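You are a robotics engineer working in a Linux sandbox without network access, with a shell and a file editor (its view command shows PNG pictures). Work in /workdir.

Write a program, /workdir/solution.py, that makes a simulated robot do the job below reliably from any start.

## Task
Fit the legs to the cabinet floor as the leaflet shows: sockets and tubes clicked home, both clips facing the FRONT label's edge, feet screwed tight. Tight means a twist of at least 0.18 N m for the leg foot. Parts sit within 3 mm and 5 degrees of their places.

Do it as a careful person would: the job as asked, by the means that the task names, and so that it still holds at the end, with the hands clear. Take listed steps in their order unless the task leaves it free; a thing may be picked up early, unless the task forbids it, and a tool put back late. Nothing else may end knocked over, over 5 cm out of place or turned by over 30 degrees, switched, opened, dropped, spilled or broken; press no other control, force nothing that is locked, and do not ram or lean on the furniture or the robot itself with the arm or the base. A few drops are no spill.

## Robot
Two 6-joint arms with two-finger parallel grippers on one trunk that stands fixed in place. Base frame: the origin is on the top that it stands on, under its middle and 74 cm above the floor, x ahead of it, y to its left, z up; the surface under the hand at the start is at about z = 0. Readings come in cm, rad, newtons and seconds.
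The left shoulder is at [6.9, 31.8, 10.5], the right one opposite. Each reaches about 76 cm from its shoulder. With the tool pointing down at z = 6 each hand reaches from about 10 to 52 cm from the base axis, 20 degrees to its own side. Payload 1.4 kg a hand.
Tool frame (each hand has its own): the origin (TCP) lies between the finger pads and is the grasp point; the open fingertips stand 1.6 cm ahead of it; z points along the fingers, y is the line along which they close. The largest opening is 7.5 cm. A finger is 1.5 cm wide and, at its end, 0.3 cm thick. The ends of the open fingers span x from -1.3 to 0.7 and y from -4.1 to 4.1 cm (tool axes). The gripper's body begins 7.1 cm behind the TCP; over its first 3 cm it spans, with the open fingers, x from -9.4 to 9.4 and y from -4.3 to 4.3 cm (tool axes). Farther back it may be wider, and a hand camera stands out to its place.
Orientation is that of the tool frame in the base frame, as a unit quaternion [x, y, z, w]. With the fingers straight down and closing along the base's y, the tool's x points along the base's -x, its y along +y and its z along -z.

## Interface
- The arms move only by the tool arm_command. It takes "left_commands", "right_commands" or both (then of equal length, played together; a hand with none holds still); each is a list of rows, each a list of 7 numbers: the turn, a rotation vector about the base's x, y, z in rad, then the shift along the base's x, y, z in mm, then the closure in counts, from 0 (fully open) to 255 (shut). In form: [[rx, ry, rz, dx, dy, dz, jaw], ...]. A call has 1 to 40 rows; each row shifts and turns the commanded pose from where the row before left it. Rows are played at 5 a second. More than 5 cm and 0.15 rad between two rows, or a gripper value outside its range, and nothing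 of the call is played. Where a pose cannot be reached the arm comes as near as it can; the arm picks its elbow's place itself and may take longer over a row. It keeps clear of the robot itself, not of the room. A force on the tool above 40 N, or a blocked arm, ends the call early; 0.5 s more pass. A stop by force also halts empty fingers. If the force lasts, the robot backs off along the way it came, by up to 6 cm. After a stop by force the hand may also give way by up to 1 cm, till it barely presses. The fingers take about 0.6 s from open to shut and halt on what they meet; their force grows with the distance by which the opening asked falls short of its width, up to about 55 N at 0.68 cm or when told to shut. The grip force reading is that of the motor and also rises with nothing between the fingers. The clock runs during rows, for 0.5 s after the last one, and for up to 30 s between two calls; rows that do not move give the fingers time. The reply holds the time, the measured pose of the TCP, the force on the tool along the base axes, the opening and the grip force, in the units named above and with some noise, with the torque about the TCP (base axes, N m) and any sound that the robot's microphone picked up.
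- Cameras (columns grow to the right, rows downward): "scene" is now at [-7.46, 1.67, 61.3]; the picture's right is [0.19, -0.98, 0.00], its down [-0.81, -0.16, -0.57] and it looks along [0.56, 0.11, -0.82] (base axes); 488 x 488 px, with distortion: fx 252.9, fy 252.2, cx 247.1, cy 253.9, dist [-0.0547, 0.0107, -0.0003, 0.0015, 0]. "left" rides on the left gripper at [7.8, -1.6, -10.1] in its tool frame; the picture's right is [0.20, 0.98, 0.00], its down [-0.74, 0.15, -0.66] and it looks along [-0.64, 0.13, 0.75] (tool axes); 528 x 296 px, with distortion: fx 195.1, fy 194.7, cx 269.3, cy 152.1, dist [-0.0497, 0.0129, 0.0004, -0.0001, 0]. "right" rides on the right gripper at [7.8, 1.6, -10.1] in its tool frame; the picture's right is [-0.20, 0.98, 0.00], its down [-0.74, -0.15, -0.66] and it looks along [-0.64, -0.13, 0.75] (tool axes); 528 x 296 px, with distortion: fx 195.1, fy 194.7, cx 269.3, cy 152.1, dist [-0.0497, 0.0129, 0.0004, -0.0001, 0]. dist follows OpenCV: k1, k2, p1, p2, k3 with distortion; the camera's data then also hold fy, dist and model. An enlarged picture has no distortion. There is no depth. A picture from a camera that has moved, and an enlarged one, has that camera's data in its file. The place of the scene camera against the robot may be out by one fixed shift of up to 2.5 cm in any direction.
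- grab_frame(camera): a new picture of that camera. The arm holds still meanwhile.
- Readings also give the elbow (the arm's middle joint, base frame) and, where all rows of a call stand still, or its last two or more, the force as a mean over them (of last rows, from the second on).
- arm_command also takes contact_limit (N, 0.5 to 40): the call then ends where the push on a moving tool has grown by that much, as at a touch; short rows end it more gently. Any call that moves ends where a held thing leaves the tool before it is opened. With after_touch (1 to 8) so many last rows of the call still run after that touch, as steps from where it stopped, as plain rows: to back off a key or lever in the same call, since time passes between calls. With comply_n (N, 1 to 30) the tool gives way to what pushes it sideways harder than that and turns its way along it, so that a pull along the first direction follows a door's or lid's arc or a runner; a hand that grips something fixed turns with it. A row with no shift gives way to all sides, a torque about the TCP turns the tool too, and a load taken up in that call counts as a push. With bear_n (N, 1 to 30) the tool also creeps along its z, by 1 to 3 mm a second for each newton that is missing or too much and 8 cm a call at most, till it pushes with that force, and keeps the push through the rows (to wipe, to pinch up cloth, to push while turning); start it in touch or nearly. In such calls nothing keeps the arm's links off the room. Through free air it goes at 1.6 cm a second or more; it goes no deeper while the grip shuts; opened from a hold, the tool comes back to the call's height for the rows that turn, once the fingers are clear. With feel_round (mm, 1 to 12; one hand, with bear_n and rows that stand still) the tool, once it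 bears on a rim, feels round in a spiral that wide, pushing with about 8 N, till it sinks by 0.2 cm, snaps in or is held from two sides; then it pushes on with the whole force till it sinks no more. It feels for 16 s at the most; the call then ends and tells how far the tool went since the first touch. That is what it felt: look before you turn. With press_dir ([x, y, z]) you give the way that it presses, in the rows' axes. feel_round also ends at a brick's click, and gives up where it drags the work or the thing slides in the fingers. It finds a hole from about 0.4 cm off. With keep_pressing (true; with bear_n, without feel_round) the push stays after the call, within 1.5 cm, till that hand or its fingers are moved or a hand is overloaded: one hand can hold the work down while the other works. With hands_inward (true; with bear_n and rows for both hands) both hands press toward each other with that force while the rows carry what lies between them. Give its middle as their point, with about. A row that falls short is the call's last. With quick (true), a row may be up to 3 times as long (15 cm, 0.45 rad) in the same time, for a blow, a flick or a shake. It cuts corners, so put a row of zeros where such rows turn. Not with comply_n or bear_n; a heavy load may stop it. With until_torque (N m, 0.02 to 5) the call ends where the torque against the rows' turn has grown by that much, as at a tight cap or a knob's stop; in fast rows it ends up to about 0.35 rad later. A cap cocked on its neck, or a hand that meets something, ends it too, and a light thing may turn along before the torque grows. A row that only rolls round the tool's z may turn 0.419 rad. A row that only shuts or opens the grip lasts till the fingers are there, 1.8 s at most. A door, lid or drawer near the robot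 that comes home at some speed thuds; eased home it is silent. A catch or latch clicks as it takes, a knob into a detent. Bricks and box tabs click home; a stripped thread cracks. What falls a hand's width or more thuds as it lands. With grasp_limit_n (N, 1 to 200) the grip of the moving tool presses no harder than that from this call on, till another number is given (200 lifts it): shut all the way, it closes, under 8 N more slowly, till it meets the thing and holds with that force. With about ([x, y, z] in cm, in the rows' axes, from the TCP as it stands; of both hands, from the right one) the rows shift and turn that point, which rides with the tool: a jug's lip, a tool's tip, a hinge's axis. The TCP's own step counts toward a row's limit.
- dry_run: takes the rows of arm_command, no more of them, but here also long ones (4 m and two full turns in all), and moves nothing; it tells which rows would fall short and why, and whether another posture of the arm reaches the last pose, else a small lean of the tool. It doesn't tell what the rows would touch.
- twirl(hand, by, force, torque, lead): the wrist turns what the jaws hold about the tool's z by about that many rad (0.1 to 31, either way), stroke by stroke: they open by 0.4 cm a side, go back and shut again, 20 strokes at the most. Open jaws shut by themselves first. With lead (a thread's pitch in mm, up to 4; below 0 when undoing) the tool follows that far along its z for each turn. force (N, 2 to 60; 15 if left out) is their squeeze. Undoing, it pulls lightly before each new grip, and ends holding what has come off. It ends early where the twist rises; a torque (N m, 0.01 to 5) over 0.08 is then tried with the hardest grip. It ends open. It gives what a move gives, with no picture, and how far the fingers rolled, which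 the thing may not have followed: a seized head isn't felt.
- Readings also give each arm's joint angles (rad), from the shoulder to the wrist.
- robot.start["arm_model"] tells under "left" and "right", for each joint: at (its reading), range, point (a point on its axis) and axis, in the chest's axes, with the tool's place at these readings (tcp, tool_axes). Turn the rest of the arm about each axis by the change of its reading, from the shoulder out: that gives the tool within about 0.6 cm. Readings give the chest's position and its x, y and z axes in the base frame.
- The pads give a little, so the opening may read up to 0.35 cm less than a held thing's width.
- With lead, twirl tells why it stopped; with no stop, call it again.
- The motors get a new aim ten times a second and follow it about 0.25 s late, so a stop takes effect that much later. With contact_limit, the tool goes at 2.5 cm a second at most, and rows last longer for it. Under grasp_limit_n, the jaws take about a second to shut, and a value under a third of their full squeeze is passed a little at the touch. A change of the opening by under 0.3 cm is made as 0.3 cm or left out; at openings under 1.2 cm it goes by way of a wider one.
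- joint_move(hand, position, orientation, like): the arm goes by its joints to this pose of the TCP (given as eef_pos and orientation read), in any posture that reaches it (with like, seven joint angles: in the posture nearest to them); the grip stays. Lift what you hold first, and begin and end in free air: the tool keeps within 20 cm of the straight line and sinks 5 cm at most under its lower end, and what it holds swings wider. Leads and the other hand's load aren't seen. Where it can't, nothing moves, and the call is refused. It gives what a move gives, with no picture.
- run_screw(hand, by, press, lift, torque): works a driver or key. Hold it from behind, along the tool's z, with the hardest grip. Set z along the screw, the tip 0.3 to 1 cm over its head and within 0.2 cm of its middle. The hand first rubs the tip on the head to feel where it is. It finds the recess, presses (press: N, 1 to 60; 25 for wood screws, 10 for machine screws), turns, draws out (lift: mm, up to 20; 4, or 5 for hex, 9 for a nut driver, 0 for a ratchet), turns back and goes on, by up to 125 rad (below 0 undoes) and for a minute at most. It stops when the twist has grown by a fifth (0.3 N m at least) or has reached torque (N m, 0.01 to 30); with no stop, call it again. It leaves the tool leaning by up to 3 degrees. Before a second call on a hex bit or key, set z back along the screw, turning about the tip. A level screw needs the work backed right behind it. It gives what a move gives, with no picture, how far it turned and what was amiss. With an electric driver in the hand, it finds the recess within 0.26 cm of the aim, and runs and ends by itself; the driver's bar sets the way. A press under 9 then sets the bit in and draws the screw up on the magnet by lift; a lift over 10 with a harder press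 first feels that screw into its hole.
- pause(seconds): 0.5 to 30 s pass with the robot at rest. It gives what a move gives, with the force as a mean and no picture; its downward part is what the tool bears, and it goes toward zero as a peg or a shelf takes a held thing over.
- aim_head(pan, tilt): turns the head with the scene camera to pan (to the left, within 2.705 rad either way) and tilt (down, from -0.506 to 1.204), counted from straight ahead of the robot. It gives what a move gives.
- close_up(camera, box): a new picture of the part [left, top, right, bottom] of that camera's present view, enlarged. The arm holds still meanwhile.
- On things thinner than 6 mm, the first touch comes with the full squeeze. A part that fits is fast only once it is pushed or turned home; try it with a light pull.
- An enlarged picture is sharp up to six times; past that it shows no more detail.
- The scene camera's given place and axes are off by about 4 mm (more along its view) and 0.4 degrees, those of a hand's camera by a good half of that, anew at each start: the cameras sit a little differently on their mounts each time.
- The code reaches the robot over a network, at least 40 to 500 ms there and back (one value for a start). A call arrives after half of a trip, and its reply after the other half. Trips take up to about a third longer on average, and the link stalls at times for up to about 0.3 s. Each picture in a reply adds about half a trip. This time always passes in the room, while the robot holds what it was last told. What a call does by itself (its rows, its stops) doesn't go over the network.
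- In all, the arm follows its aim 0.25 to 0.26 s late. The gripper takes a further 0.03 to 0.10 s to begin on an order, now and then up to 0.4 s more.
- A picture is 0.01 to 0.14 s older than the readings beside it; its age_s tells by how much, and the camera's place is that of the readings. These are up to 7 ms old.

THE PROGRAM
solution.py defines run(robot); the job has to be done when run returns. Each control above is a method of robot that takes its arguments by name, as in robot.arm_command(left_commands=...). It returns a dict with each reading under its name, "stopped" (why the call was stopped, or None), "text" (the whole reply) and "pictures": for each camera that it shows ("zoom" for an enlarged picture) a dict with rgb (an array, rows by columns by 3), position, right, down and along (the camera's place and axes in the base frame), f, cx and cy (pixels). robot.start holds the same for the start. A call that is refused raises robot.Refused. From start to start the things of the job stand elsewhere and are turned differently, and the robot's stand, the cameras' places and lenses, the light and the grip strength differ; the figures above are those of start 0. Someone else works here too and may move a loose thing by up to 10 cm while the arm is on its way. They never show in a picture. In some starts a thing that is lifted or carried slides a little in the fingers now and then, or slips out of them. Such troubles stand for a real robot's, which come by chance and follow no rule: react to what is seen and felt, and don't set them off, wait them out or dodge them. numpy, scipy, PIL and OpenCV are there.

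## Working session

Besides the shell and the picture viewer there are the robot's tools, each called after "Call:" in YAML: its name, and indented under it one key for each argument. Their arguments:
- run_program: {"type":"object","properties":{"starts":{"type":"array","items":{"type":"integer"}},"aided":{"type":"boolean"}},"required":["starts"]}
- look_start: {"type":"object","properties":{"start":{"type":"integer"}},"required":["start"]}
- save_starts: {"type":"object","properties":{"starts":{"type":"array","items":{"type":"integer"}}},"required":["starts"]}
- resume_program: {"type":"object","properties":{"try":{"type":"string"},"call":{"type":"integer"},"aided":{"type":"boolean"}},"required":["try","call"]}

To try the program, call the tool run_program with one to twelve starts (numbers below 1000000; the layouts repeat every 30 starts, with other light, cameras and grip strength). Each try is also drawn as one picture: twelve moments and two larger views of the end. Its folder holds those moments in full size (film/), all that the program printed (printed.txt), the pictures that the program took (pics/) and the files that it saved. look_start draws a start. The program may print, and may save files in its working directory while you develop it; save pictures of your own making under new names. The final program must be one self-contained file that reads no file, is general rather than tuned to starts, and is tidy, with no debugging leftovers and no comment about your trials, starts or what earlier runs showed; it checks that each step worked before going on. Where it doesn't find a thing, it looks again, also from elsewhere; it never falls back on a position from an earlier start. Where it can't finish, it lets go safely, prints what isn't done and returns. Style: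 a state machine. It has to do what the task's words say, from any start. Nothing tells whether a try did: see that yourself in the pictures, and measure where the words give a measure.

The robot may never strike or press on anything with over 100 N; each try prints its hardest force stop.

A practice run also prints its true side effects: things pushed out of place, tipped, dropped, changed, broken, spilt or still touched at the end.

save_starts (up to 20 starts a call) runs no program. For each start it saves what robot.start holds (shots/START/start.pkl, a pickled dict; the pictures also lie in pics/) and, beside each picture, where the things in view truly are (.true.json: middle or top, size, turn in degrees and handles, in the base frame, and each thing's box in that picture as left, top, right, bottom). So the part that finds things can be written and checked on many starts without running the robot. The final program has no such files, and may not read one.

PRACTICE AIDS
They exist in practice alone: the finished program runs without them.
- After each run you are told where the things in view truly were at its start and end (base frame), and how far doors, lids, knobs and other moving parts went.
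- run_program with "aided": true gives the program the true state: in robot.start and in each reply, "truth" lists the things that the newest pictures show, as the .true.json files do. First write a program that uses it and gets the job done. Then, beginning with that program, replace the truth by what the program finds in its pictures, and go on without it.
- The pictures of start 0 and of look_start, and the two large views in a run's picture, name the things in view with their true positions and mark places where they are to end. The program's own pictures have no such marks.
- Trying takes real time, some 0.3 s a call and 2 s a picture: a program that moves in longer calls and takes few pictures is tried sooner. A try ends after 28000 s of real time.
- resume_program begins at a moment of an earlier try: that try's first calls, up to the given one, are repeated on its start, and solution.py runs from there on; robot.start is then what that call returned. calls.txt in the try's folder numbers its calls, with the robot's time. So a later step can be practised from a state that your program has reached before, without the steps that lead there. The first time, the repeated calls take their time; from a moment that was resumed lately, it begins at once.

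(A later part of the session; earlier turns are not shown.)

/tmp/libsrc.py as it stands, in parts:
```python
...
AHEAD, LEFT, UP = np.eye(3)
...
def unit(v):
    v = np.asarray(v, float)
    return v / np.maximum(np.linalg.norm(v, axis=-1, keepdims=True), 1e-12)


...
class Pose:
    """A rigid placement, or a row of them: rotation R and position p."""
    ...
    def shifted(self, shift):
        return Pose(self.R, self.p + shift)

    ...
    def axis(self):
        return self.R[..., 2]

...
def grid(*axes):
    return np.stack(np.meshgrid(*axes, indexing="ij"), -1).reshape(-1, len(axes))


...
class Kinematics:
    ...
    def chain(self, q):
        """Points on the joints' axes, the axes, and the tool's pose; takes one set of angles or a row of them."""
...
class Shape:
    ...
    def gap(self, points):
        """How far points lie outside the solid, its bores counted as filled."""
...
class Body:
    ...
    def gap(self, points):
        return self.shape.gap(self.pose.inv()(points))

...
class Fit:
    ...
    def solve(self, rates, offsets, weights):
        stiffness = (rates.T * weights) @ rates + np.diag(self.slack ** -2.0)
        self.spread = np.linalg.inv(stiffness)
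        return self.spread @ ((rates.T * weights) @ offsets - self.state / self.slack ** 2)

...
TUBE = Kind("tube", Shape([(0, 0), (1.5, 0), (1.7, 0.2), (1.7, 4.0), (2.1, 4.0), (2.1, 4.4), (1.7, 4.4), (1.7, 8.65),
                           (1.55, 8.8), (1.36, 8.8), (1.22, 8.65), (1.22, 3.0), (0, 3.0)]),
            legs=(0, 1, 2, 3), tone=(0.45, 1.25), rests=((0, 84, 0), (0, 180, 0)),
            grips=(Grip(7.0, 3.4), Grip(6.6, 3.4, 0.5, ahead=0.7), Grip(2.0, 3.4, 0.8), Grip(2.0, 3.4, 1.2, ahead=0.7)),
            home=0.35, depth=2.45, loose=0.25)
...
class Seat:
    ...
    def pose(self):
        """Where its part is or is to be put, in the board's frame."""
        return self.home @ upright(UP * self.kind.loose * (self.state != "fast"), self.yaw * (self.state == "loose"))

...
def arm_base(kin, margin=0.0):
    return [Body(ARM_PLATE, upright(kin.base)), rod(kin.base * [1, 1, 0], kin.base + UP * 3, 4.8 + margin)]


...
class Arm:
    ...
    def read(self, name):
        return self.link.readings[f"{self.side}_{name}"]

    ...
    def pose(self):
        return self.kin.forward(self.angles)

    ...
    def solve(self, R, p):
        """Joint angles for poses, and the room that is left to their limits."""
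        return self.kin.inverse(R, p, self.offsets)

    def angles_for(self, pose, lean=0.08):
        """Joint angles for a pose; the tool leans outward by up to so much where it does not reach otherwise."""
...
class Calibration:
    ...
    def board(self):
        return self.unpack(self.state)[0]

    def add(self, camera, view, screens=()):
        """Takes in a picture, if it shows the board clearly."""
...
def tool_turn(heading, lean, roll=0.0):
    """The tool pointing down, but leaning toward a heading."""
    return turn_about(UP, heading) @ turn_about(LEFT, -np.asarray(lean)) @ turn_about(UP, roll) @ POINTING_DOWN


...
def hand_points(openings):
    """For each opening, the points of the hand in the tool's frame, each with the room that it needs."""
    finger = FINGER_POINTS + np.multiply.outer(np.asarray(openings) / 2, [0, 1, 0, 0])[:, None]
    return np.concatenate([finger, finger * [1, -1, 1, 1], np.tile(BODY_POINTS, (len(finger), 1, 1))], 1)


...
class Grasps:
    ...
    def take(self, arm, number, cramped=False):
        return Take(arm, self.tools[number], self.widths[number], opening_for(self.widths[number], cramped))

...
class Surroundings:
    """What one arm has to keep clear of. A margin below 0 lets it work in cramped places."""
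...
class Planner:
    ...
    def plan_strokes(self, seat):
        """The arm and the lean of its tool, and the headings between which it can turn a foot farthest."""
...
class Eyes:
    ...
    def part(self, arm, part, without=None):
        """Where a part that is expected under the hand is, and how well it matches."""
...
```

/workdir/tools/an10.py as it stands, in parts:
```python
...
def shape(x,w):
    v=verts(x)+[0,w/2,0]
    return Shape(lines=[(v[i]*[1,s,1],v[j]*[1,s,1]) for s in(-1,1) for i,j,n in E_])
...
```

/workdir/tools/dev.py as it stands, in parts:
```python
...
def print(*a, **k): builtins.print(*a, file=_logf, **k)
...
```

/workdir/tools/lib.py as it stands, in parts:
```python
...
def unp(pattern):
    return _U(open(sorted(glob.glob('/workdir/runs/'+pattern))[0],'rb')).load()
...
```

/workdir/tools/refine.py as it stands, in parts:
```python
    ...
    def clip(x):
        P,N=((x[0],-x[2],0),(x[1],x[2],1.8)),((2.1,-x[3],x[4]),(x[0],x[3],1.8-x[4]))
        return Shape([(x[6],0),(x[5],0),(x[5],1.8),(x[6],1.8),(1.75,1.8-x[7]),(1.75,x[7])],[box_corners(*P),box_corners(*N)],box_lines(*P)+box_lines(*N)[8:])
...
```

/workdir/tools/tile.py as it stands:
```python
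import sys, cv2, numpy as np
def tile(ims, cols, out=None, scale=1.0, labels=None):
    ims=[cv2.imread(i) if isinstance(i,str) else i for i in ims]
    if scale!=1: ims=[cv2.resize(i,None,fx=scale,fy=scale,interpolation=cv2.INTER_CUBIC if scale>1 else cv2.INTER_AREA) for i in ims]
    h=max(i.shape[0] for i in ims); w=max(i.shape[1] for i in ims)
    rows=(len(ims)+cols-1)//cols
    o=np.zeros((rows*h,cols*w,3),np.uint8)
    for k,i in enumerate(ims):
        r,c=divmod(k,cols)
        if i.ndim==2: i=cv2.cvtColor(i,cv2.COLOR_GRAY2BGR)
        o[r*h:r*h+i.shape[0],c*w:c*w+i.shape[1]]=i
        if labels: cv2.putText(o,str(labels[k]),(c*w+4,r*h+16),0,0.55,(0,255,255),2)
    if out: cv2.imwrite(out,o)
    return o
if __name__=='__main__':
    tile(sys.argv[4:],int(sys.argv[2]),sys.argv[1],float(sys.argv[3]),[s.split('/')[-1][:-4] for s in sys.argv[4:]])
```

```bash
cd /workdir && sed -n '124,137p;288,345p' runs/036_start4/log.txt | cut -c1-210 | grep -v "settle\|truth"; grep -n -B22 -m1 "did not go in" runs/036_start11/log.txt | cut -c1-200
```

```text
[251] t=395 PICK right the back left tube at [ 21.4 -45.4   2.1] tilt 84 grasp 90 w3.4 tool 6 stand [14.21  9.81  1.67]
     part m0.79 n219 [-1.4 -9.5  0.1 -0.5 -0.2 -0.1] (1) f034
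     grip F[0.5, 1.3, 4.5] M[0.02, 0.14, 0.06] w3.25
[259] t=430 CARRY 
      ~ 260 432.9 arm_command stopped in row 5 (right hand): the held thing left the tool; the commanded pose is now the measured one stopped in row 5 (right hand): the held thing left the tool; the commanded p
Setback: the right arm was stopped: stopped in row 5 (right hand): the held thing left the tool; the commanded pose is now the measured one
[260] t=433 RECOVER 
[263] t=438 SURVEY 
[286] t=456 TAKE_STOCK 
     board [ 31.77 -19.12   2.  ] -0.009 leaflet [ 49.79 -20.13   0.  ] holder [ 34.11 -58.5    2.2 ]
      [('clip', 50.5, 8.9, 0, 0.84), ('tube', 30.4, -45.1, 0, 0.81), ('tube', 47.4, -46.4, 84, 0.8), ('clip', 43.7, 19.4, 0, 0.8), ('tube', 38.5, -45.7, 0, 0.8), ('tube', 19.5, -56.4, 84, 0.75), ('foot', 50.3, 
[668] t=1113 PICK right the back right tube at [ 30.4 -45.1   4.4] tilt 0 grasp 10 w3.4 tool 10 stand None
     part m0.78 n294 [ 2.3 -3.8  0.4 -0.7  0.3  0. ] (1) f057
     grip F[1.1, -0.9, 3.6] M[0.1, 0.09, 0.04] w3.25
[674] t=1125 CARRY 
[675] t=1127 ALIGN 
     held m0.74 n277 [-0.6  0.8 -0.8  0.1  0.  -0. ] (1) f058
     site m0.77 n617 [ 3.2 -0.7 -1.8 -0.7  0.3  0. ] (1) f059 o0.97/162
[679] t=1131 INSERT true off [-3. -1. 49.] thought [-0.9 -1.  32.4] yaw -71.0
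     enter True [-0.2  0.  15.9  0.   0.1  0. ] F[1.5, 0.3, 2.7] M[0.0, 0.1, -0.05] w3.25
     bear (2.0,) [-0.8 -0.2  0.4  0.2  0.3 -0.1] F[3.2, 0.2, 8.6] M[0.02, 0.1, -0.02] w3.25
[685] t=1138 PRESS 
      ~ 686 1139.7 arm_command None heard: snap
     exert (20,) [-0.6  0.4 -0.3  0.2  0.4  0.1] F[-1.0, -0.3, 18.3] M[0.03, -0.1, 0.01] w3.25
     exert (0.0,) [ 0.   0.5  2.3  0.  -0.  -0. ] F[1.1, -0.7, 2.1] M[0.06, -0.05, 0.05] w3.25
Setback: no hand can bring the tube at [ 19.4 -56.4   2.1] to its seat
[689] t=1144 RECOVER 
[691] t=1148 SURVEY 
[717] t=1171 TAKE_STOCK 
     board [ 31.78 -19.11   2.  ] -0.009 leaflet [ 50.39 -20.28  -0.  ] holder [ 34.12 -58.52   2.2 ]
      [('clip', 50.5, 8.9, 0, 0.85), ('clip', 43.7, 19.4, 0, 0.81), ('tube', 19.4, -56.4, 84, 0.75), ('foot', 50.3, -57.0, 0, 0.71), ('foot', 39.2, -73.5, 0, 0.67), ('foot', 15.0, -57.8, 0, 0.65), ('foot', 11.8
Setback: no hand can bring the tube at [ 19.4 -56.4   2.1] to its seat
[717] t=1171 RECOVER 
[717] t=1171 SURVEY 
[736] t=1196 TAKE_STOCK 
     board [ 31.79 -19.12   2.  ] -0.009 leaflet [ 50.38 -20.29  -0.  ] holder [ 34.1  -58.52   2.2 ]
      [('clip', 50.5, 8.9, 0, 0.85), ('clip', 43.7, 19.4, 0, 0.81), ('tube', 19.5, -56.4, 84, 0.76), ('foot', 50.3, -57.0, 0, 0.71), ('foot', 39.2, -73.5, 0, 0.69), ('foot', 15.1, -57.8, 0, 0.66), ('foot', 11.8
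Setback: no hand can bring the tube at [ 19.5 -56.4   2.1] to its seat
[736] t=1196 RECOVER 
[736] t=1196 SURVEY 
[755] t=1221 TAKE_STOCK 
     board [ 31.78 -19.11   2.  ] -0.008 leaflet [ 50.36 -20.29  -0.  ] holder [ 34.12 -58.53   2.2 ]
      [('clip', 50.5, 8.9, 0, 0.85), ('clip', 43.7, 19.4, 0, 0.81), ('tube', 19.4, -56.4, 84, 0.76), ('foot', 50.3, -57.0, 0, 0.72), ('foot', 39.2, -73.5, 0, 0.67), ('foot', 15.1, -57.8, 0, 0.65), ('foot', 11.8
Setback: no hand can bring the tube at [ 19.4 -56.4   2.1] to its seat
[755] t=1221 RECOVER 
[755] t=1221 SURVEY 
[774] t=1244 TAKE_STOCK 
     board [ 31.78 -19.12   2.  ] -0.009 leaflet [ 50.36 -20.29   0.  ] holder [ 34.11 -58.53   2.2 ]
      [('clip', 50.5, 8.9, 0, 0.85), ('clip', 43.7, 19.4, 0, 0.81), ('tube', 19.4, -56.4, 84, 0.75), ('foot', 50.3, -57.0, 0, 0.71), ('foot', 39.2, -73.5, 0, 0.67), ('foot', 15.0, -57.8, 0, 0.64), ('foot', 11.8
Setback: no hand can bring the tube at [ 19.4 -56.4   2.1] to its seat
[774] t=1244 RECOVER 
[774] t=1244 SURVEY 
[793] t=1269 TAKE_STOCK 
     board [ 31.78 -19.11   2.  ] -0.009 leaflet [ 50.39 -20.26   0.  ] holder [ 34.11 -58.55   2.2 ]
      [('clip', 50.5, 8.9, 0, 0.85), ('clip', 43.7, 19.4, 0, 0.8), ('tube', 19.4, -56.3, 84, 0.77), ('foot', 50.3, -57.0, 0, 0.71), ('foot', 39.2, -73.5, 0, 0.68), ('foot', 15.0, -57.8, 0, 0.65), ('foot', 11.8,
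Setback: no hand can bring the tube at [ 19.4 -56.3   2.1] to its seat
[793] t=1269 RECOVER 
[793] t=1269 SURVEY 
[812] t=1295 TAKE_STOCK 
     board [ 31.78 -19.11   2.  ] -0.008 leaflet [ 50.38 -20.29  -0.  ] holder [ 34.12 -58.53   2.2 ]
      [('clip', 50.5, 8.9, 0, 0.85), ('clip', 43.7, 19.4, 0, 0.81), ('tube', 19.5, -56.4, 84, 0.76), ('foot', 50.3, -57.0, 0, 0.72), ('foot', 39.2, -73.5, 0, 0.68), ('foot', 15.0, -57.8, 0, 0.65), ('foot', 11.8
120-     site m0.82 n650 [-0.8  3.7  3.5  1.  -0.1  0.3] (1) f037 o0.95/165
121-[244] t=340 INSERT true off [-3.  0. 28.] thought [ 0.2 -1.6 29.7] yaw 21.0
122-     enter True [-1.2  0.1 12.7 -0.1  0.1 -0. ] F[-0.1, 0.5, 1.5] M[-0.13, 0.0, 0.04] w3.28
123-     bear (2.0,) [ 0.3 -1.7 -0.7 -0.3  0.2 -0. ] F[4.6, 2.8, 4.3] M[-0.05, 0.05, -0.06] w3.28
124-[250] t=346 PRESS 
125-      ~ 251 347.2 arm_command None heard: snap
126-     exert (20,) [ 0.5 -3.  -2.4 -1.   0.4 -0.1] F[-2.6, -2.8, 18.1] M[0.36, -0.25, 0.04] w3.28
127-     exert (0.0,) [ 0.8 -1.4 -0.9 -0.4  0.3 -0. ] F[-5.7, -3.6, -3.7] M[0.17, -0.13, 0.04] w3.28
128-[254] t=352 PICK right the front left tube at [ 49.1 -45.1   2.1] tilt 84 grasp 52 w3.4 tool 32 stand None
129-     part m0.82 n273 [ 6.3  2.4  0.6 -0.2  0.1  0. ] (1) f038
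130-     settle [ 0.1 -1.5  1.  -0.6 -0.2  0.1]
131-     settle [ 0.1  0.3 -0.7  0.1 -0.  -0.2]
132-     grip F[-3.1, 0.1, 3.3] M[-0.1, 0.01, 0.07] w3.25
133-[260] t=362 CARRY 
134-[261] t=368 ALIGN 
135-     held m0.82 n321 [ 0.2 -0.1 -1.5 -0.2  0.2 -0.3] (1) f039
136-     site m0.85 n651 [-0.6  2.2  5.1  1.   1.3  1.1] (1) f040 o0.97/272
137-[265] t=370 INSERT true off [-3. -2. 38.] thought [ 0.2 -1.  32. ] yaw 160.0
138-     enter True [-0.2  0.2 16.5 -0.2 -0.4  0.2] F[0.5, -1.0, 3.9] M[-0.06, -0.06, -0.04] w3.25
139-     bear (2.0,) [ 0.4 -0.8 13.  -1.6 -1.1  0.8] F[-3.1, -0.2, 11.6] M[0.14, 0.13, 0.06] w3.25
140-     bear (5.0,) [-1.2 -0.7 12.7 -1.7 -1.6  0.7] F[-1.1, -6.3, 10.1] M[0.22, 0.13, 0.09] w3.25
141-     bear (8.0,) [-1.2 -0.7 12.2 -1.7 -1.4  0.9] F[0.5, -4.8, 13.0] M[0.12, 0.15, 0.18] w3.25
142:Setback: the front left tube did not go in
```

```bash
cd /workdir/tools && cat > t18.py <<'E'
from lib import *
import re
def inner(grow):
    g=grid(np.arange(-6,1.5,0.1),np.arange(-4,2.3,0.1)); x,z=g.T
    return g[(x<0.75+grow)&(z<1.65+grow)&((x-(0.85*z-1.85))/1.31>-grow)]
for run in ('036_start4','036_start11','036_start19','036_start5','036_start13','036_start14','036_start16','032_start2','032_start3','032_start18','032_start17','031_start0'):
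    L=open('../runs/%s/log.txt'%run).read().split('\n'); seen=set()
    for i,l in enumerate(L):
        m=re.match(r'\[(\d+)\] t=\d+ PICK .* tube at .* tilt 84',l)
        if not m: continue
        res=next(x for x in L[i:] if 'grip F' in x or 'Setback' in x or '] t=' in x and x!=l)
        name,job=unp('%s/s%04d.pkl'%(run,int(m.group(1)))); T=job.take.tool
        key=(tuple(T.p.round(1)[2:]),round(T.axis[2],2),round(T.R[2,0],2),res[:8])
        if key in seen: continue
        seen.add(key)
        for grow in np.arange(-1,2.01,0.1):
            g=inner(grow); pts=np.c_[g[:,0],np.full(len(g),1.78),g[:,1]]
            if TUBE.shape.gap(T(pts)).min()<0: break
        print(run,m.group(1),'p',T.p.round(1),'z.z %.2f x.z %.2f'%(T.axis[2],T.R[2,0]),'free margin %.1f'%grow,res.strip()[-32:])
E
python3 t18.py
```

```text
036_start4 152 p [-0.7  0.   2. ] z.z -0.00 x.z -1.00 free margin -0.1  closed to 4.0 cm, not to 3.4 cm
036_start4 251 p [0. 0. 7.] z.z -0.00 x.z -1.00 free margin 2.0 , 4.5] M[0.02, 0.14, 0.06] w3.25
036_start4 583 p [-0.7  0.2  6.6] z.z -0.00 x.z -1.00 free margin 2.0 0.2] M[0.01, -0.07, -0.01] w3.24
036_start4 607 p [0. 0. 7.] z.z -0.72 x.z -0.69 free margin 2.0  4.8] M[0.54, -0.35, -0.2] w3.29
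036_start11 189 p [-0.6  0.   2.4] z.z -0.62 x.z -0.79 free margin -1.0  closed to 4.0 cm, not to 3.4 cm
036_start11 254 p [-0.6  0.   2.4] z.z -0.62 x.z 0.79 free margin 0.2 , 3.3] M[-0.1, 0.01, 0.07] w3.25
036_start19 181 p [-0.6  0.   2.4] z.z -0.62 x.z -0.79 free margin -1.0  closed to 4.0 cm, not to 3.4 cm
036_start19 278 p [0. 0. 7.] z.z -0.26 x.z -0.97 free margin 2.0 , 4.9] M[0.12, 0.01, 0.06] w3.29
036_start19 298 p [0. 0. 7.] z.z -0.72 x.z -0.69 free margin 2.0  2.8] M[-0.03, 0.08, 0.01] w3.29
036_start5 145 p [-0.6  0.2  6.2] z.z 0.50 x.z -0.87 free margin 0.7  3.3] M[0.17, 0.04, -0.03] w3.22
036_start5 161 p [0. 0. 7.] z.z -0.72 x.z -0.69 free margin 2.0  4.3] M[0.45, 0.03, -0.08] w3.22
036_start13 227 p [-0.6 -0.2  6.2] z.z 0.50 x.z -0.87 free margin 0.7 3.2] M[-0.04, 0.23, -0.03] w3.22
036_start13 248 p [0. 0. 7.] z.z -0.62 x.z 0.79 free margin 1.2 , 4.1] M[0.09, 0.0, -0.03] w3.29
036_start14 162 p [-0.7  0.   6.8] z.z -0.26 x.z 0.97 free margin 0.7 9, 4.5] M[0.02, 0.03, 0.05] w3.3
036_start14 180 p [0. 0. 7.] z.z -0.72 x.z -0.69 free margin 2.0 , 2.4] M[0.0, 0.12, -0.08] w3.29
036_start16 266 p [-0.7  0.   6.6] z.z -0.00 x.z -1.00 free margin 2.0 l 6 stand [ 16.38 -54.     1.67]
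036_start16 268 p [0. 0. 7.] z.z -0.00 x.z -1.00 free margin 2.0  5.6] M[0.15, 0.09, -0.07] w3.31
036_start16 285 p [0. 0. 7.] z.z -0.72 x.z -0.69 free margin 2.0 , 4.2] M[0.19, 0.69, 0.21] w3.31
032_start2 153 p [0. 0. 7.] z.z -0.26 x.z 0.97 free margin 0.5 -0.5] M[-0.02, 0.02, 0.08] w3.31
032_start2 173 p [0. 0. 7.] z.z -0.72 x.z 0.69 free margin 1.2 3.4] M[-0.11, 0.03, -0.03] w3.31
032_start3 159 p [0. 0. 7.] z.z 0.26 x.z -0.97 free margin 2.0 -0.5] M[0.07, 0.02, -0.05] w3.26
032_start3 179 p [0. 0. 7.] z.z -0.72 x.z -0.69 free margin 2.0 1.2] M[0.07, -0.06, -0.12] w3.23
032_start18 166 p [0. 0. 7.] z.z -0.72 x.z 0.69 free margin 1.2  0.7] M[-0.13, -0.01, 0.02] w3.3
032_start17 199 p [-0.5 -0.1  7. ] z.z -0.62 x.z -0.79 free margin 2.0 , 2.4] M[0.09, 0.08, 0.01] w3.21
031_start0 217 p [-0.4 -0.1  7.2] z.z -0.81 x.z 0.59 free margin 1.4  2.8] M[-0.04, 0.05, 0.06] w3.19
```

```bash
cd /workdir/tools && cat > t19.py <<'E'
from lib import *
print('body guard cases')
for f in ('036_start16/s0090.pkl','036_start31/s0389.pkl','036_start7/s0085.pkl','036_start9/s0402.pkl'):
    name,job=unp(f); a=job.take.arm; T=job.part.pose@job.take.tool; q=a.angles_for(T); S=Surroundings(a,[],floor=-99)
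    for nm,qq in (('true',q),('motor',q-a.offsets)):
        joints,_,tools=a.kin.chain(qq[None]); hand=hand_points(np.array([job.take.opening]))[0]; pts=tools(hand[:,:3])[0]; base,sh,el=joints[0,:3]
        root=base*[1,1,0]; g=np.linalg.norm(pts-root-UP*np.clip(pts[:,2:],0,11),axis=1)-5.2-hand[:,3]; k=np.argmin(g)
        up=unit(el-sh); al=np.clip((pts-sh)@up,0,26.4); g2=np.linalg.norm(pts-sh-al[:,None]*up,axis=1)-4.6-hand[:,3]; k2=np.argmin(g2)
        pl=arm_base(a.kin)[0].gap(pts)-hand[:,3]; k3=np.argmin(pl)
        print(f,nm,qq.round(2),'base %.1f'%g[k],hand[k],'upper %.1f'%g2[k2],hand[k2],'plate %.1f'%pl[k3],hand[k3],'tcp',(tools.p[0]-base).round(1))
print('screw cases')
for f in ('036_start7/s0467.pkl','036_start13/s0589.pkl'):
    name,job=unp(f); a,lean,first,last=job.planner.plan_strokes(job.seat); c=(job.world.board@job.seat.home)(UP*3.9); st=Pose(tool_turn(first,lean),c)
    print(a.side,lean,first-last,a.offsets)
    for h in (0,0.9,2,3,4,5.1):
        P=st.shifted(UP*h); print(h,a.solve(P.R,P.p),a.angles_for(P,0.25))
E
python3 t19.py; cd ..; grep -h "^ *~ 47[2-9]" runs/036_start7/log.txt | cut -c1-260; sed -n '468,474p' runs/036_start7/calls.txt | cut -c1-250
```

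```text
body guard cases
036_start16/s0090.pkl true [-0.61 -0.22  2.38  0.98  0.    0.44] base 1.5 [  8.2  -1.4 -10.5   2.8] upper 0.4 [  8.2  -1.4 -10.5   2.8] plate 4.6 [ 0.75 -5.11 -2.    0.61] tcp [14.2 -7.6 -6.9]
036_start16/s0090.pkl motor [-0.59 -0.22  2.38  1.03  0.03  0.41] base 0.7 [  8.2  -1.4 -10.5   2.8] upper -0.6 [  8.2  -1.4 -10.5   2.8] plate 3.8 [ 0.75  -4.616 -0.7    0.506] tcp [12.7 -7.1 -6.7]
036_start31/s0389.pkl true [-1.54 -0.49  2.52  0.99  0.13  0.81] base 1.9 [  8.2  -1.4 -10.5   2.8] upper 1.0 [ 0.75 -6.45 -6.    0.93] plate 1.4 [ 0.55  -3.75   1.55   0.326] tcp [  1.5 -14.1  -6.6]
036_start31/s0389.pkl motor [-1.53 -0.49  2.51  0.94  0.12  0.8 ] base 2.3 [  8.2  -1.4 -10.5   2.8] upper 1.8 [  8.2  -1.4 -10.5   2.8] plate 1.7 [ 0.55  -4.111  1.55   0.326] tcp [  1.7 -15.5  -6.4]
036_start7/s0085.pkl true [-1.19 -0.4   2.5   1.04  0.    0.64] base 0.6 [  8.2  -1.4 -10.5   2.8] upper 0.2 [  8.2  -1.4 -10.5   2.8] plate 1.2 [ 0.55  -3.761  1.55   0.326] tcp [  7.  -10.4  -6.9]
036_start7/s0085.pkl motor [-1.19 -0.4   2.49  1.03  0.01  0.66] base 1.1 [  8.2  -1.4 -10.5   2.8] upper 0.6 [  8.2  -1.4 -10.5   2.8] plate 1.4 [ 0.55  -3.761  1.55   0.326] tcp [  7.2 -11.3  -6.6]
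036_start9/s0402.pkl true [-1.28 -0.12  2.41  1.15 -0.18  0.53] base 2.1 [ 0.75  -5.954 -3.3    0.714] upper 0.6 [  8.2  -1.4 -10.5   2.8] plate 1.4 [-0.533 -3.75   1.55   0.326] tcp [ 8.  -8.8 -6.6]
036_start9/s0402.pkl motor [-1.25 -0.11  2.41  1.14 -0.16  0.51] base 2.1 [  8.2  -1.4 -10.5   2.8] upper 0.3 [  8.2  -1.4 -10.5   2.8] plate 1.1 [-0.533 -3.75   1.55   0.326] tcp [ 7.9 -8.9 -6.9]
screw cases
right 0.0 4.08407044966673 [-0.009 -0.006  0.008  0.026 -0.025  0.087]
0 (array([ 1.25 , -0.004,  1.832,  1.314, -0.   , -1.892]), np.float64(0.08036212844914571)) [ 1.25  -0.004  1.832  1.314 -0.    -1.892]
0.9 (array([ 1.25 , -0.004,  1.796,  1.349, -0.   , -1.892]), np.float64(0.08036212844914571)) [ 1.25  -0.004  1.796  1.349 -0.    -1.892]
2 (array([ 1.25 , -0.003,  1.751,  1.393, -0.   , -1.892]), np.float64(0.08036212844914571)) [ 1.25  -0.003  1.751  1.393 -0.    -1.892]
3 (array([ 1.25 ,  0.001,  1.708,  1.433, -0.   , -1.892]), np.float64(0.08036212844914571)) [ 1.25   0.001  1.708  1.433 -0.    -1.892]
4 (array([ 1.25 ,  0.005,  1.663,  1.473, -0.   , -1.892]), np.float64(0.06304102202482453)) [ 1.25   0.005  1.663  1.473 -0.    -1.892]
5.1 (array([ 1.25 ,  0.012,  1.612,  1.517, -0.   , -1.892]), np.float64(0.018768314390099183)) [ 1.25   0.012  1.612  1.517 -0.    -1.892]
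left 0.0 4.084070449666731 [ 0.009 -0.     0.012  0.034  0.021  0.081]
0 (array([-0.77 ,  0.032,  1.795,  1.314, -0.   , -1.817]), np.float64(0.16155313733218002)) [-0.77   0.032  1.795  1.314 -0.    -1.817]
0.9 (array([-0.77 ,  0.032,  1.76 ,  1.35 , -0.   , -1.817]), np.float64(0.16155313733218002)) [-0.77   0.032  1.76   1.35  -0.    -1.817]
2 (array([-0.77 ,  0.034,  1.714,  1.393, -0.   , -1.817]), np.float64(0.14257647130648765)) [-0.77   0.034  1.714  1.393 -0.    -1.817]
3 (array([-0.77 ,  0.037,  1.671,  1.433, -0.   , -1.817]), np.float64(0.10267584034535182)) [-0.77   0.037  1.671  1.433 -0.    -1.817]
4 (array([-0.77 ,  0.042,  1.626,  1.473, -0.   , -1.817]), np.float64(0.06253294190376857)) [-0.77   0.042  1.626  1.473 -0.    -1.817]
5.1 (array([-0.77 ,  0.049,  1.575,  1.518, -0.   , -1.817]), np.float64(0.01798329947000954)) [-0.77   0.049  1.575  1.518 -0.    -1.817]
      ~ 472 733.0 arm_command None right hand out of reach, approached as far as the arm can: row 1 (row 1: joint 4, 6 at its end (1 is at the shoulder); short by 1.2 cm and 0.07 rad)
      ~ 479 740.3 arm_command None right hand out of reach, approached as far as the arm can: row 1 (row 1: joint 4, 6 at its end (1 is at the shoulder); short by 2.4 cm and 0.087 rad)
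468 730.5 s arm_command
469 730.6 s grab_frame
470 730.9 s close_up
471 732.0 s close_up
472 733.0 s arm_command
473 734.1 s arm_command
474 735.2 s arm_command
```

```bash
cd /workdir && cat > tools/t20.py <<'E'
import numpy as np
np.set_printoptions(precision=3,suppress=True,linewidth=200)
for d,q0 in (('036_start7',1.25),('036_start13',-0.77)):
    D=np.loadtxt('runs/'+d+'/drag.txt'); q=D[:,3:9]
    k=np.nonzero((np.abs(q[:,0]-q0)<0.1)&(q[:,5]<-1.6))[0]
    for i in k[:9]: print(d,i,int(D[i,1]),q[i],'lag',D[i,21:27],'err',D[i,27:33])
E
python3 tools/t20.py; grep -A8 "^\[467\]" runs/036_start7/log.txt | cut -c1-200;  grep -A8 "^\[589\]" runs/036_start13/log.txt | cut -c1-200; grep -n "~" runs/036_start7/log.txt | grep -v "snap" | cut -c1-200
```

```text
036_start7 215 17 [ 1.269  0.011  1.638  1.534  0.038 -1.955] lag [-0.022  0.009  0.008 -0.015 -0.047  0.052] err [ 0.019  0.     0.016  0.025  0.038 -0.063]
036_start7 216 7 [ 1.269  0.011  1.638  1.534  0.038 -1.957] lag [-0.026 -0.041  0.139 -0.175 -0.067  0.077] err [ 0.022  0.011 -0.119  0.152  0.055 -0.058]
036_start7 217 1 [ 1.26   0.011  1.666  1.527  0.013 -1.955] lag [-0.028 -0.053  0.144 -0.195 -0.063  0.095] err [ 0.013  0.012 -0.099  0.153  0.03  -0.056]
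036_start7 218 1 [ 1.26   0.01   1.668  1.523  0.013 -1.953] lag [-0.028 -0.064  0.142 -0.191 -0.063  0.093] err [ 0.013  0.011 -0.097  0.149  0.03  -0.054]
036_start7 219 1 [ 1.262  0.01   1.68   1.513  0.013 -1.953] lag [-0.03  -0.068  0.147 -0.197 -0.063  0.093] err [ 0.015  0.011 -0.102  0.155  0.03  -0.054]
036_start7 220 1 [ 1.262  0.01   1.68   1.513  0.013 -1.953] lag [-0.03  -0.068  0.147 -0.197 -0.063  0.093] err [ 0.015  0.011 -0.102  0.155  0.03  -0.054]
036_start7 221 1 [ 1.262  0.01   1.682  1.513  0.013 -1.953] lag [-0.03  -0.068  0.145 -0.197 -0.063  0.093] err [ 0.015  0.011 -0.1    0.155  0.03  -0.054]
036_start7 222 5 [ 1.269  0.011  1.67   1.534  0.02  -1.955] lag [ 0.025 -0.194 -0.023 -0.082  0.049  0.043] err [-0.018  0.164  0.009  0.058 -0.032 -0.025]
036_start7 223 5 [ 1.297 -0.121  1.657  1.504  0.064 -1.929] lag [ 0.005 -0.01  -0.024 -0.017  0.013  0.013] err [ 0.003 -0.02   0.007 -0.007  0.004  0.006]
036_start13 295 16 [-0.796  0.028  1.612  1.507 -0.053 -1.935] lag [ 0.023  0.043 -0.012  0.018  0.038  0.099] err [-0.026 -0.02   0.027 -0.002 -0.053 -0.118]
036_start13 296 7 [-0.796  0.028  1.612  1.509 -0.055 -1.956] lag [ 0.028 -0.021  0.148 -0.139  0.046  0.146] err [-0.031  0.006 -0.136  0.126 -0.058 -0.147]
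036_start13 297 1 [-0.792  0.028  1.647  1.493 -0.046 -1.952] lag [ 0.042 -0.028  0.154 -0.16   0.082  0.182] err [-0.027  0.006 -0.109  0.118 -0.049 -0.143]
036_start13 298 1 [-0.79   0.028  1.647  1.491 -0.041 -1.944] lag [ 0.04  -0.034  0.154 -0.158  0.077  0.174] err [-0.025  0.006 -0.109  0.116 -0.044 -0.135]
036_start13 299 1 [-0.79   0.026  1.658  1.477 -0.039 -1.944] lag [ 0.04  -0.039  0.159 -0.16   0.075  0.174] err [-0.025  0.005 -0.114  0.118 -0.042 -0.135]
036_start13 300 1 [-0.79   0.026  1.658  1.477 -0.039 -1.944] lag [ 0.04  -0.043  0.159 -0.16   0.075  0.174] err [-0.025  0.005 -0.114  0.118 -0.042 -0.135]
036_start13 301 1 [-0.79   0.024  1.663  1.472 -0.039 -1.944] lag [ 0.04  -0.046  0.154 -0.155  0.075  0.174] err [-0.025  0.003 -0.109  0.113 -0.042 -0.135]
036_start13 302 5 [-0.792  0.024  1.623  1.512 -0.041 -1.956] lag [ 0.02  -0.113 -0.07   0.013  0.036  0.043] err [-0.014  0.097  0.048  0.004 -0.021 -0.023]
036_start13 305 16 [-0.764  0.059  1.585  1.518  0.003 -1.809] lag [-0.012  0.01   0.019  0.007 -0.015 -0.026] err [0.009 0.011 0.001 0.009 0.003 0.011]
[467] t=726 SCREW the front left foot
     site m0.76 n836 [-1.5  2.3  2.2  0.5  0.9  0.2] (1) f081 o0.94/234
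     seated m0.76 n368 [ 0.4 -0.1  9.2  0.1  0.1  0. ] (3) f082
      ~ 472 733.0 arm_command None right hand out of reach, approached as far as the arm can: row 1 (row 1: joint 4, 6 at its end (1 is at the shoulder); short by 1.2 cm and 0.07 rad)
     settle [ -3.  -11.   22.3  -3.9  -0.4   3.9]
     settle [ -3.7 -11.2  22.8  -4.1  -0.4   4. ]
Setback: the right hand did not get down to the foot
[477] t=738 RECOVER 
      ~ 479 740.3 arm_command None right hand out of reach, approached as far as the arm can: row 1 (row 1: joint 4, 6 at its end (1 is at the shoulder); short by 2.4 cm and 0.087 rad)
[589] t=1004 SCREW the front right foot
     site m0.75 n1640 [-3.7  4.5  0.2  0.3  0.6 -0.2] (1) f089 o0.88/323
     seated m0.76 n367 [ 0.3  0.   8.7 -0.1  0.2 -0. ] (3) f090
      ~ 595 1016.3 arm_command None left hand out of reach, approached as far as the arm can: row 1 (row 1: joint 6 at its end (1 is at the shoulder); short by 0.5 cm and 0.035 rad)
     settle [ 2.1  0.8 23.8  2.3 -1.4  6.3]
     settle [ 2.6 -0.2 25.   1.9 -1.6  6.3]
Setback: the left hand did not get down to the foot
[600] t=1022 RECOVER 
      ~ 602 1024.0 arm_command None left hand out of reach, approached as far as the arm can: row 1 (row 1: joint 4, 6 at its end (1 is at the shoulder); short by 2.6 cm and 0.087 rad)
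47:      ~ 88 145.1 arm_command None left hand out of reach, approached as far as the arm can: row 3 (row 3: the arm would meet the robot's body; short by 0.5 cm and 0.0 rad)
265:      ~ 439 684.3 arm_command None right hand out of reach, approached as far as the arm can: row 1 (row 1: the arm can't take that pose from this posture; short by 0.0 cm and 0.105 rad)
284:      ~ 472 733.0 arm_command None right hand out of reach, approached as far as the arm can: row 1 (row 1: joint 4, 6 at its end (1 is at the shoulder); short by 1.2 cm and 0.07 rad)
289:      ~ 479 740.3 arm_command None right hand out of reach, approached as far as the arm can: row 1 (row 1: joint 4, 6 at its end (1 is at the shoulder); short by 2.4 cm and 0.087 rad)
292:      ~ 483 744.9 arm_command None right hand out of reach, approached as far as the arm can: row 2 (row 2: joint 4, 6 at its end (1 is at the shoulder); short by 2.5 cm and 0.122 rad)
314:      ~ 535 864.5 arm_command stopped in row 22 (left hand): the torque grew by the amount asked; the commanded pose is now the measured one stopped in row 22 (left hand): the torque grew by the a
349:      ~ 595 985.9 arm_command stopped in row 22 (right hand): the torque grew by the amount asked; the commanded pose is now the measured one stopped in row 22 (right hand): the torque grew by the
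353:      ~ 599 990.1 arm_command None right hand out of reach, approached as far as the arm can: row 1 (row 1: the arm can't take that pose from this posture; short by 0.0 cm and 0.087 rad)
387:      ~ 663 1116.9 arm_command stopped in row 13 (right hand): the torque grew by the amount asked; the commanded pose is now the measured one stopped in row 13 (right hand): the torque grew by th
391:      ~ 667 1121.2 arm_command None right hand out of reach, approached as far as the arm can: row 1 (row 1: the arm can't take that pose from this posture; short by 0.0 cm and 0.087 rad)
```

```bash
cd /workdir && cat > tools/t21.py <<'E'
import numpy as np,glob,re
np.set_printoptions(precision=3,suppress=True,linewidth=200)
A=[]
for d in sorted(glob.glob('runs/036_*')):
    D=np.loadtxt(d+'/drag.txt'); m=D[:,1]>=6; lag=np.abs(D[:,21:27]); A.append(lag[m])
    bad=np.nonzero(m&(lag.max(1)>0.045))[0]
    n=len(re.findall("can't take that pose",open(d+'/log.txt').read()))
    print(d[5:],len(D),'msgs',n,[(int(i),'RL'[int(D[i,0])],int(lag[i].argmax()),int(1000*lag[i].max())) for i in bad][:14])
A=np.vstack(A); print(np.percentile(A,[50,90,97,99],axis=0))
E
python3 tools/t21.py; grep -h -B7 -m1 "can't take" runs/036_start7/log.txt | cut -c1-180
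```

```text
036_start11 153 msgs 0 []
036_start13 314 msgs 3 [(223, 'L', 5, 66), (224, 'L', 5, 97), (231, 'L', 5, 93), (241, 'L', 5, 83), (242, 'L', 5, 74), (248, 'L', 5, 61), (249, 'L', 5, 70), (250, 'L', 5, 69), (251, 'L', 5, 65), (262, 'R', 1, 56), (281, 'L', 5, 85), (295, 'L', 5, 99), (296, 'L', 2, 148), (313, 'L', 5, 73)]
036_start14 270 msgs 0 []
036_start16 269 msgs 0 [(223, 'R', 2, 49)]
036_start19 312 msgs 0 []
036_start31 252 msgs 0 []
036_start4 208 msgs 0 [(148, 'R', 1, 46)]
036_start5 265 msgs 0 [(20, 'L', 2, 45)]
036_start6 275 msgs 0 [(201, 'R', 2, 50), (205, 'R', 2, 46), (208, 'R', 2, 46)]
036_start7 287 msgs 3 [(47, 'R', 2, 49), (199, 'R', 5, 86), (200, 'R', 5, 101), (207, 'R', 5, 111), (215, 'R', 5, 51), (216, 'R', 3, 175), (256, 'R', 5, 84), (257, 'R', 5, 101), (264, 'R', 5, 70), (272, 'R', 5, 84), (273, 'R', 5, 84), (279, 'R', 5, 80), (280, 'R', 5, 86), (281, 'R', 5, 85)]
036_start8 259 msgs 1 [(209, 'R', 2, 64), (210, 'R', 2, 64), (211, 'R', 2, 58)]
036_start9 260 msgs 0 []
[[0.006 0.017 0.016 0.014 0.012 0.014]
 [0.011 0.028 0.026 0.022 0.017 0.021]
 [0.016 0.034 0.033 0.029 0.023 0.03 ]
 [0.021 0.039 0.046 0.037 0.033 0.086]]
     grip F[4.7, 5.4, 1.6] M[0.05, -0.03, -0.06] w5.28
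     bear (3.0,) [-0.4 -2.1 -2.9 -0.1  0.7  0.6] F[5.4, 2.2, 3.0] M[0.34, -0.44, 0.1] w5.24
     grip F[6.3, 6.1, 3.0] M[-0.02, 0.04, -0.07] w5.2
     bear (3.0,) [-1.8 -2.4 -3.2 -0.2  0.7  1.9] F[5.4, 1.2, 2.3] M[0.11, -0.08, 0.43] w5.2
     grip F[4.5, 1.4, 2.5] M[0.13, -0.01, 0.38] w5.16
     exert (6.0, 0.95) [ 3.1 -1.7 -0.6 -0.1 -0.2 -2.6] F[1.1, 0.8, 7.9] M[0.18, -0.1, 0.39] w5.16
     exert (6.0, 0.95) [-0.1 -0.2 -0.3 -0.1  0.1 -0.7] F[3.1, 3.9, 9.2] M[0.16, -0.13, 0.71] w5.16
      ~ 439 684.3 arm_command None right hand out of reach, approached as far as the arm can: row 1 (row 1: the arm can't take that pose from this posture; short by 0.0 cm and 0.10
```

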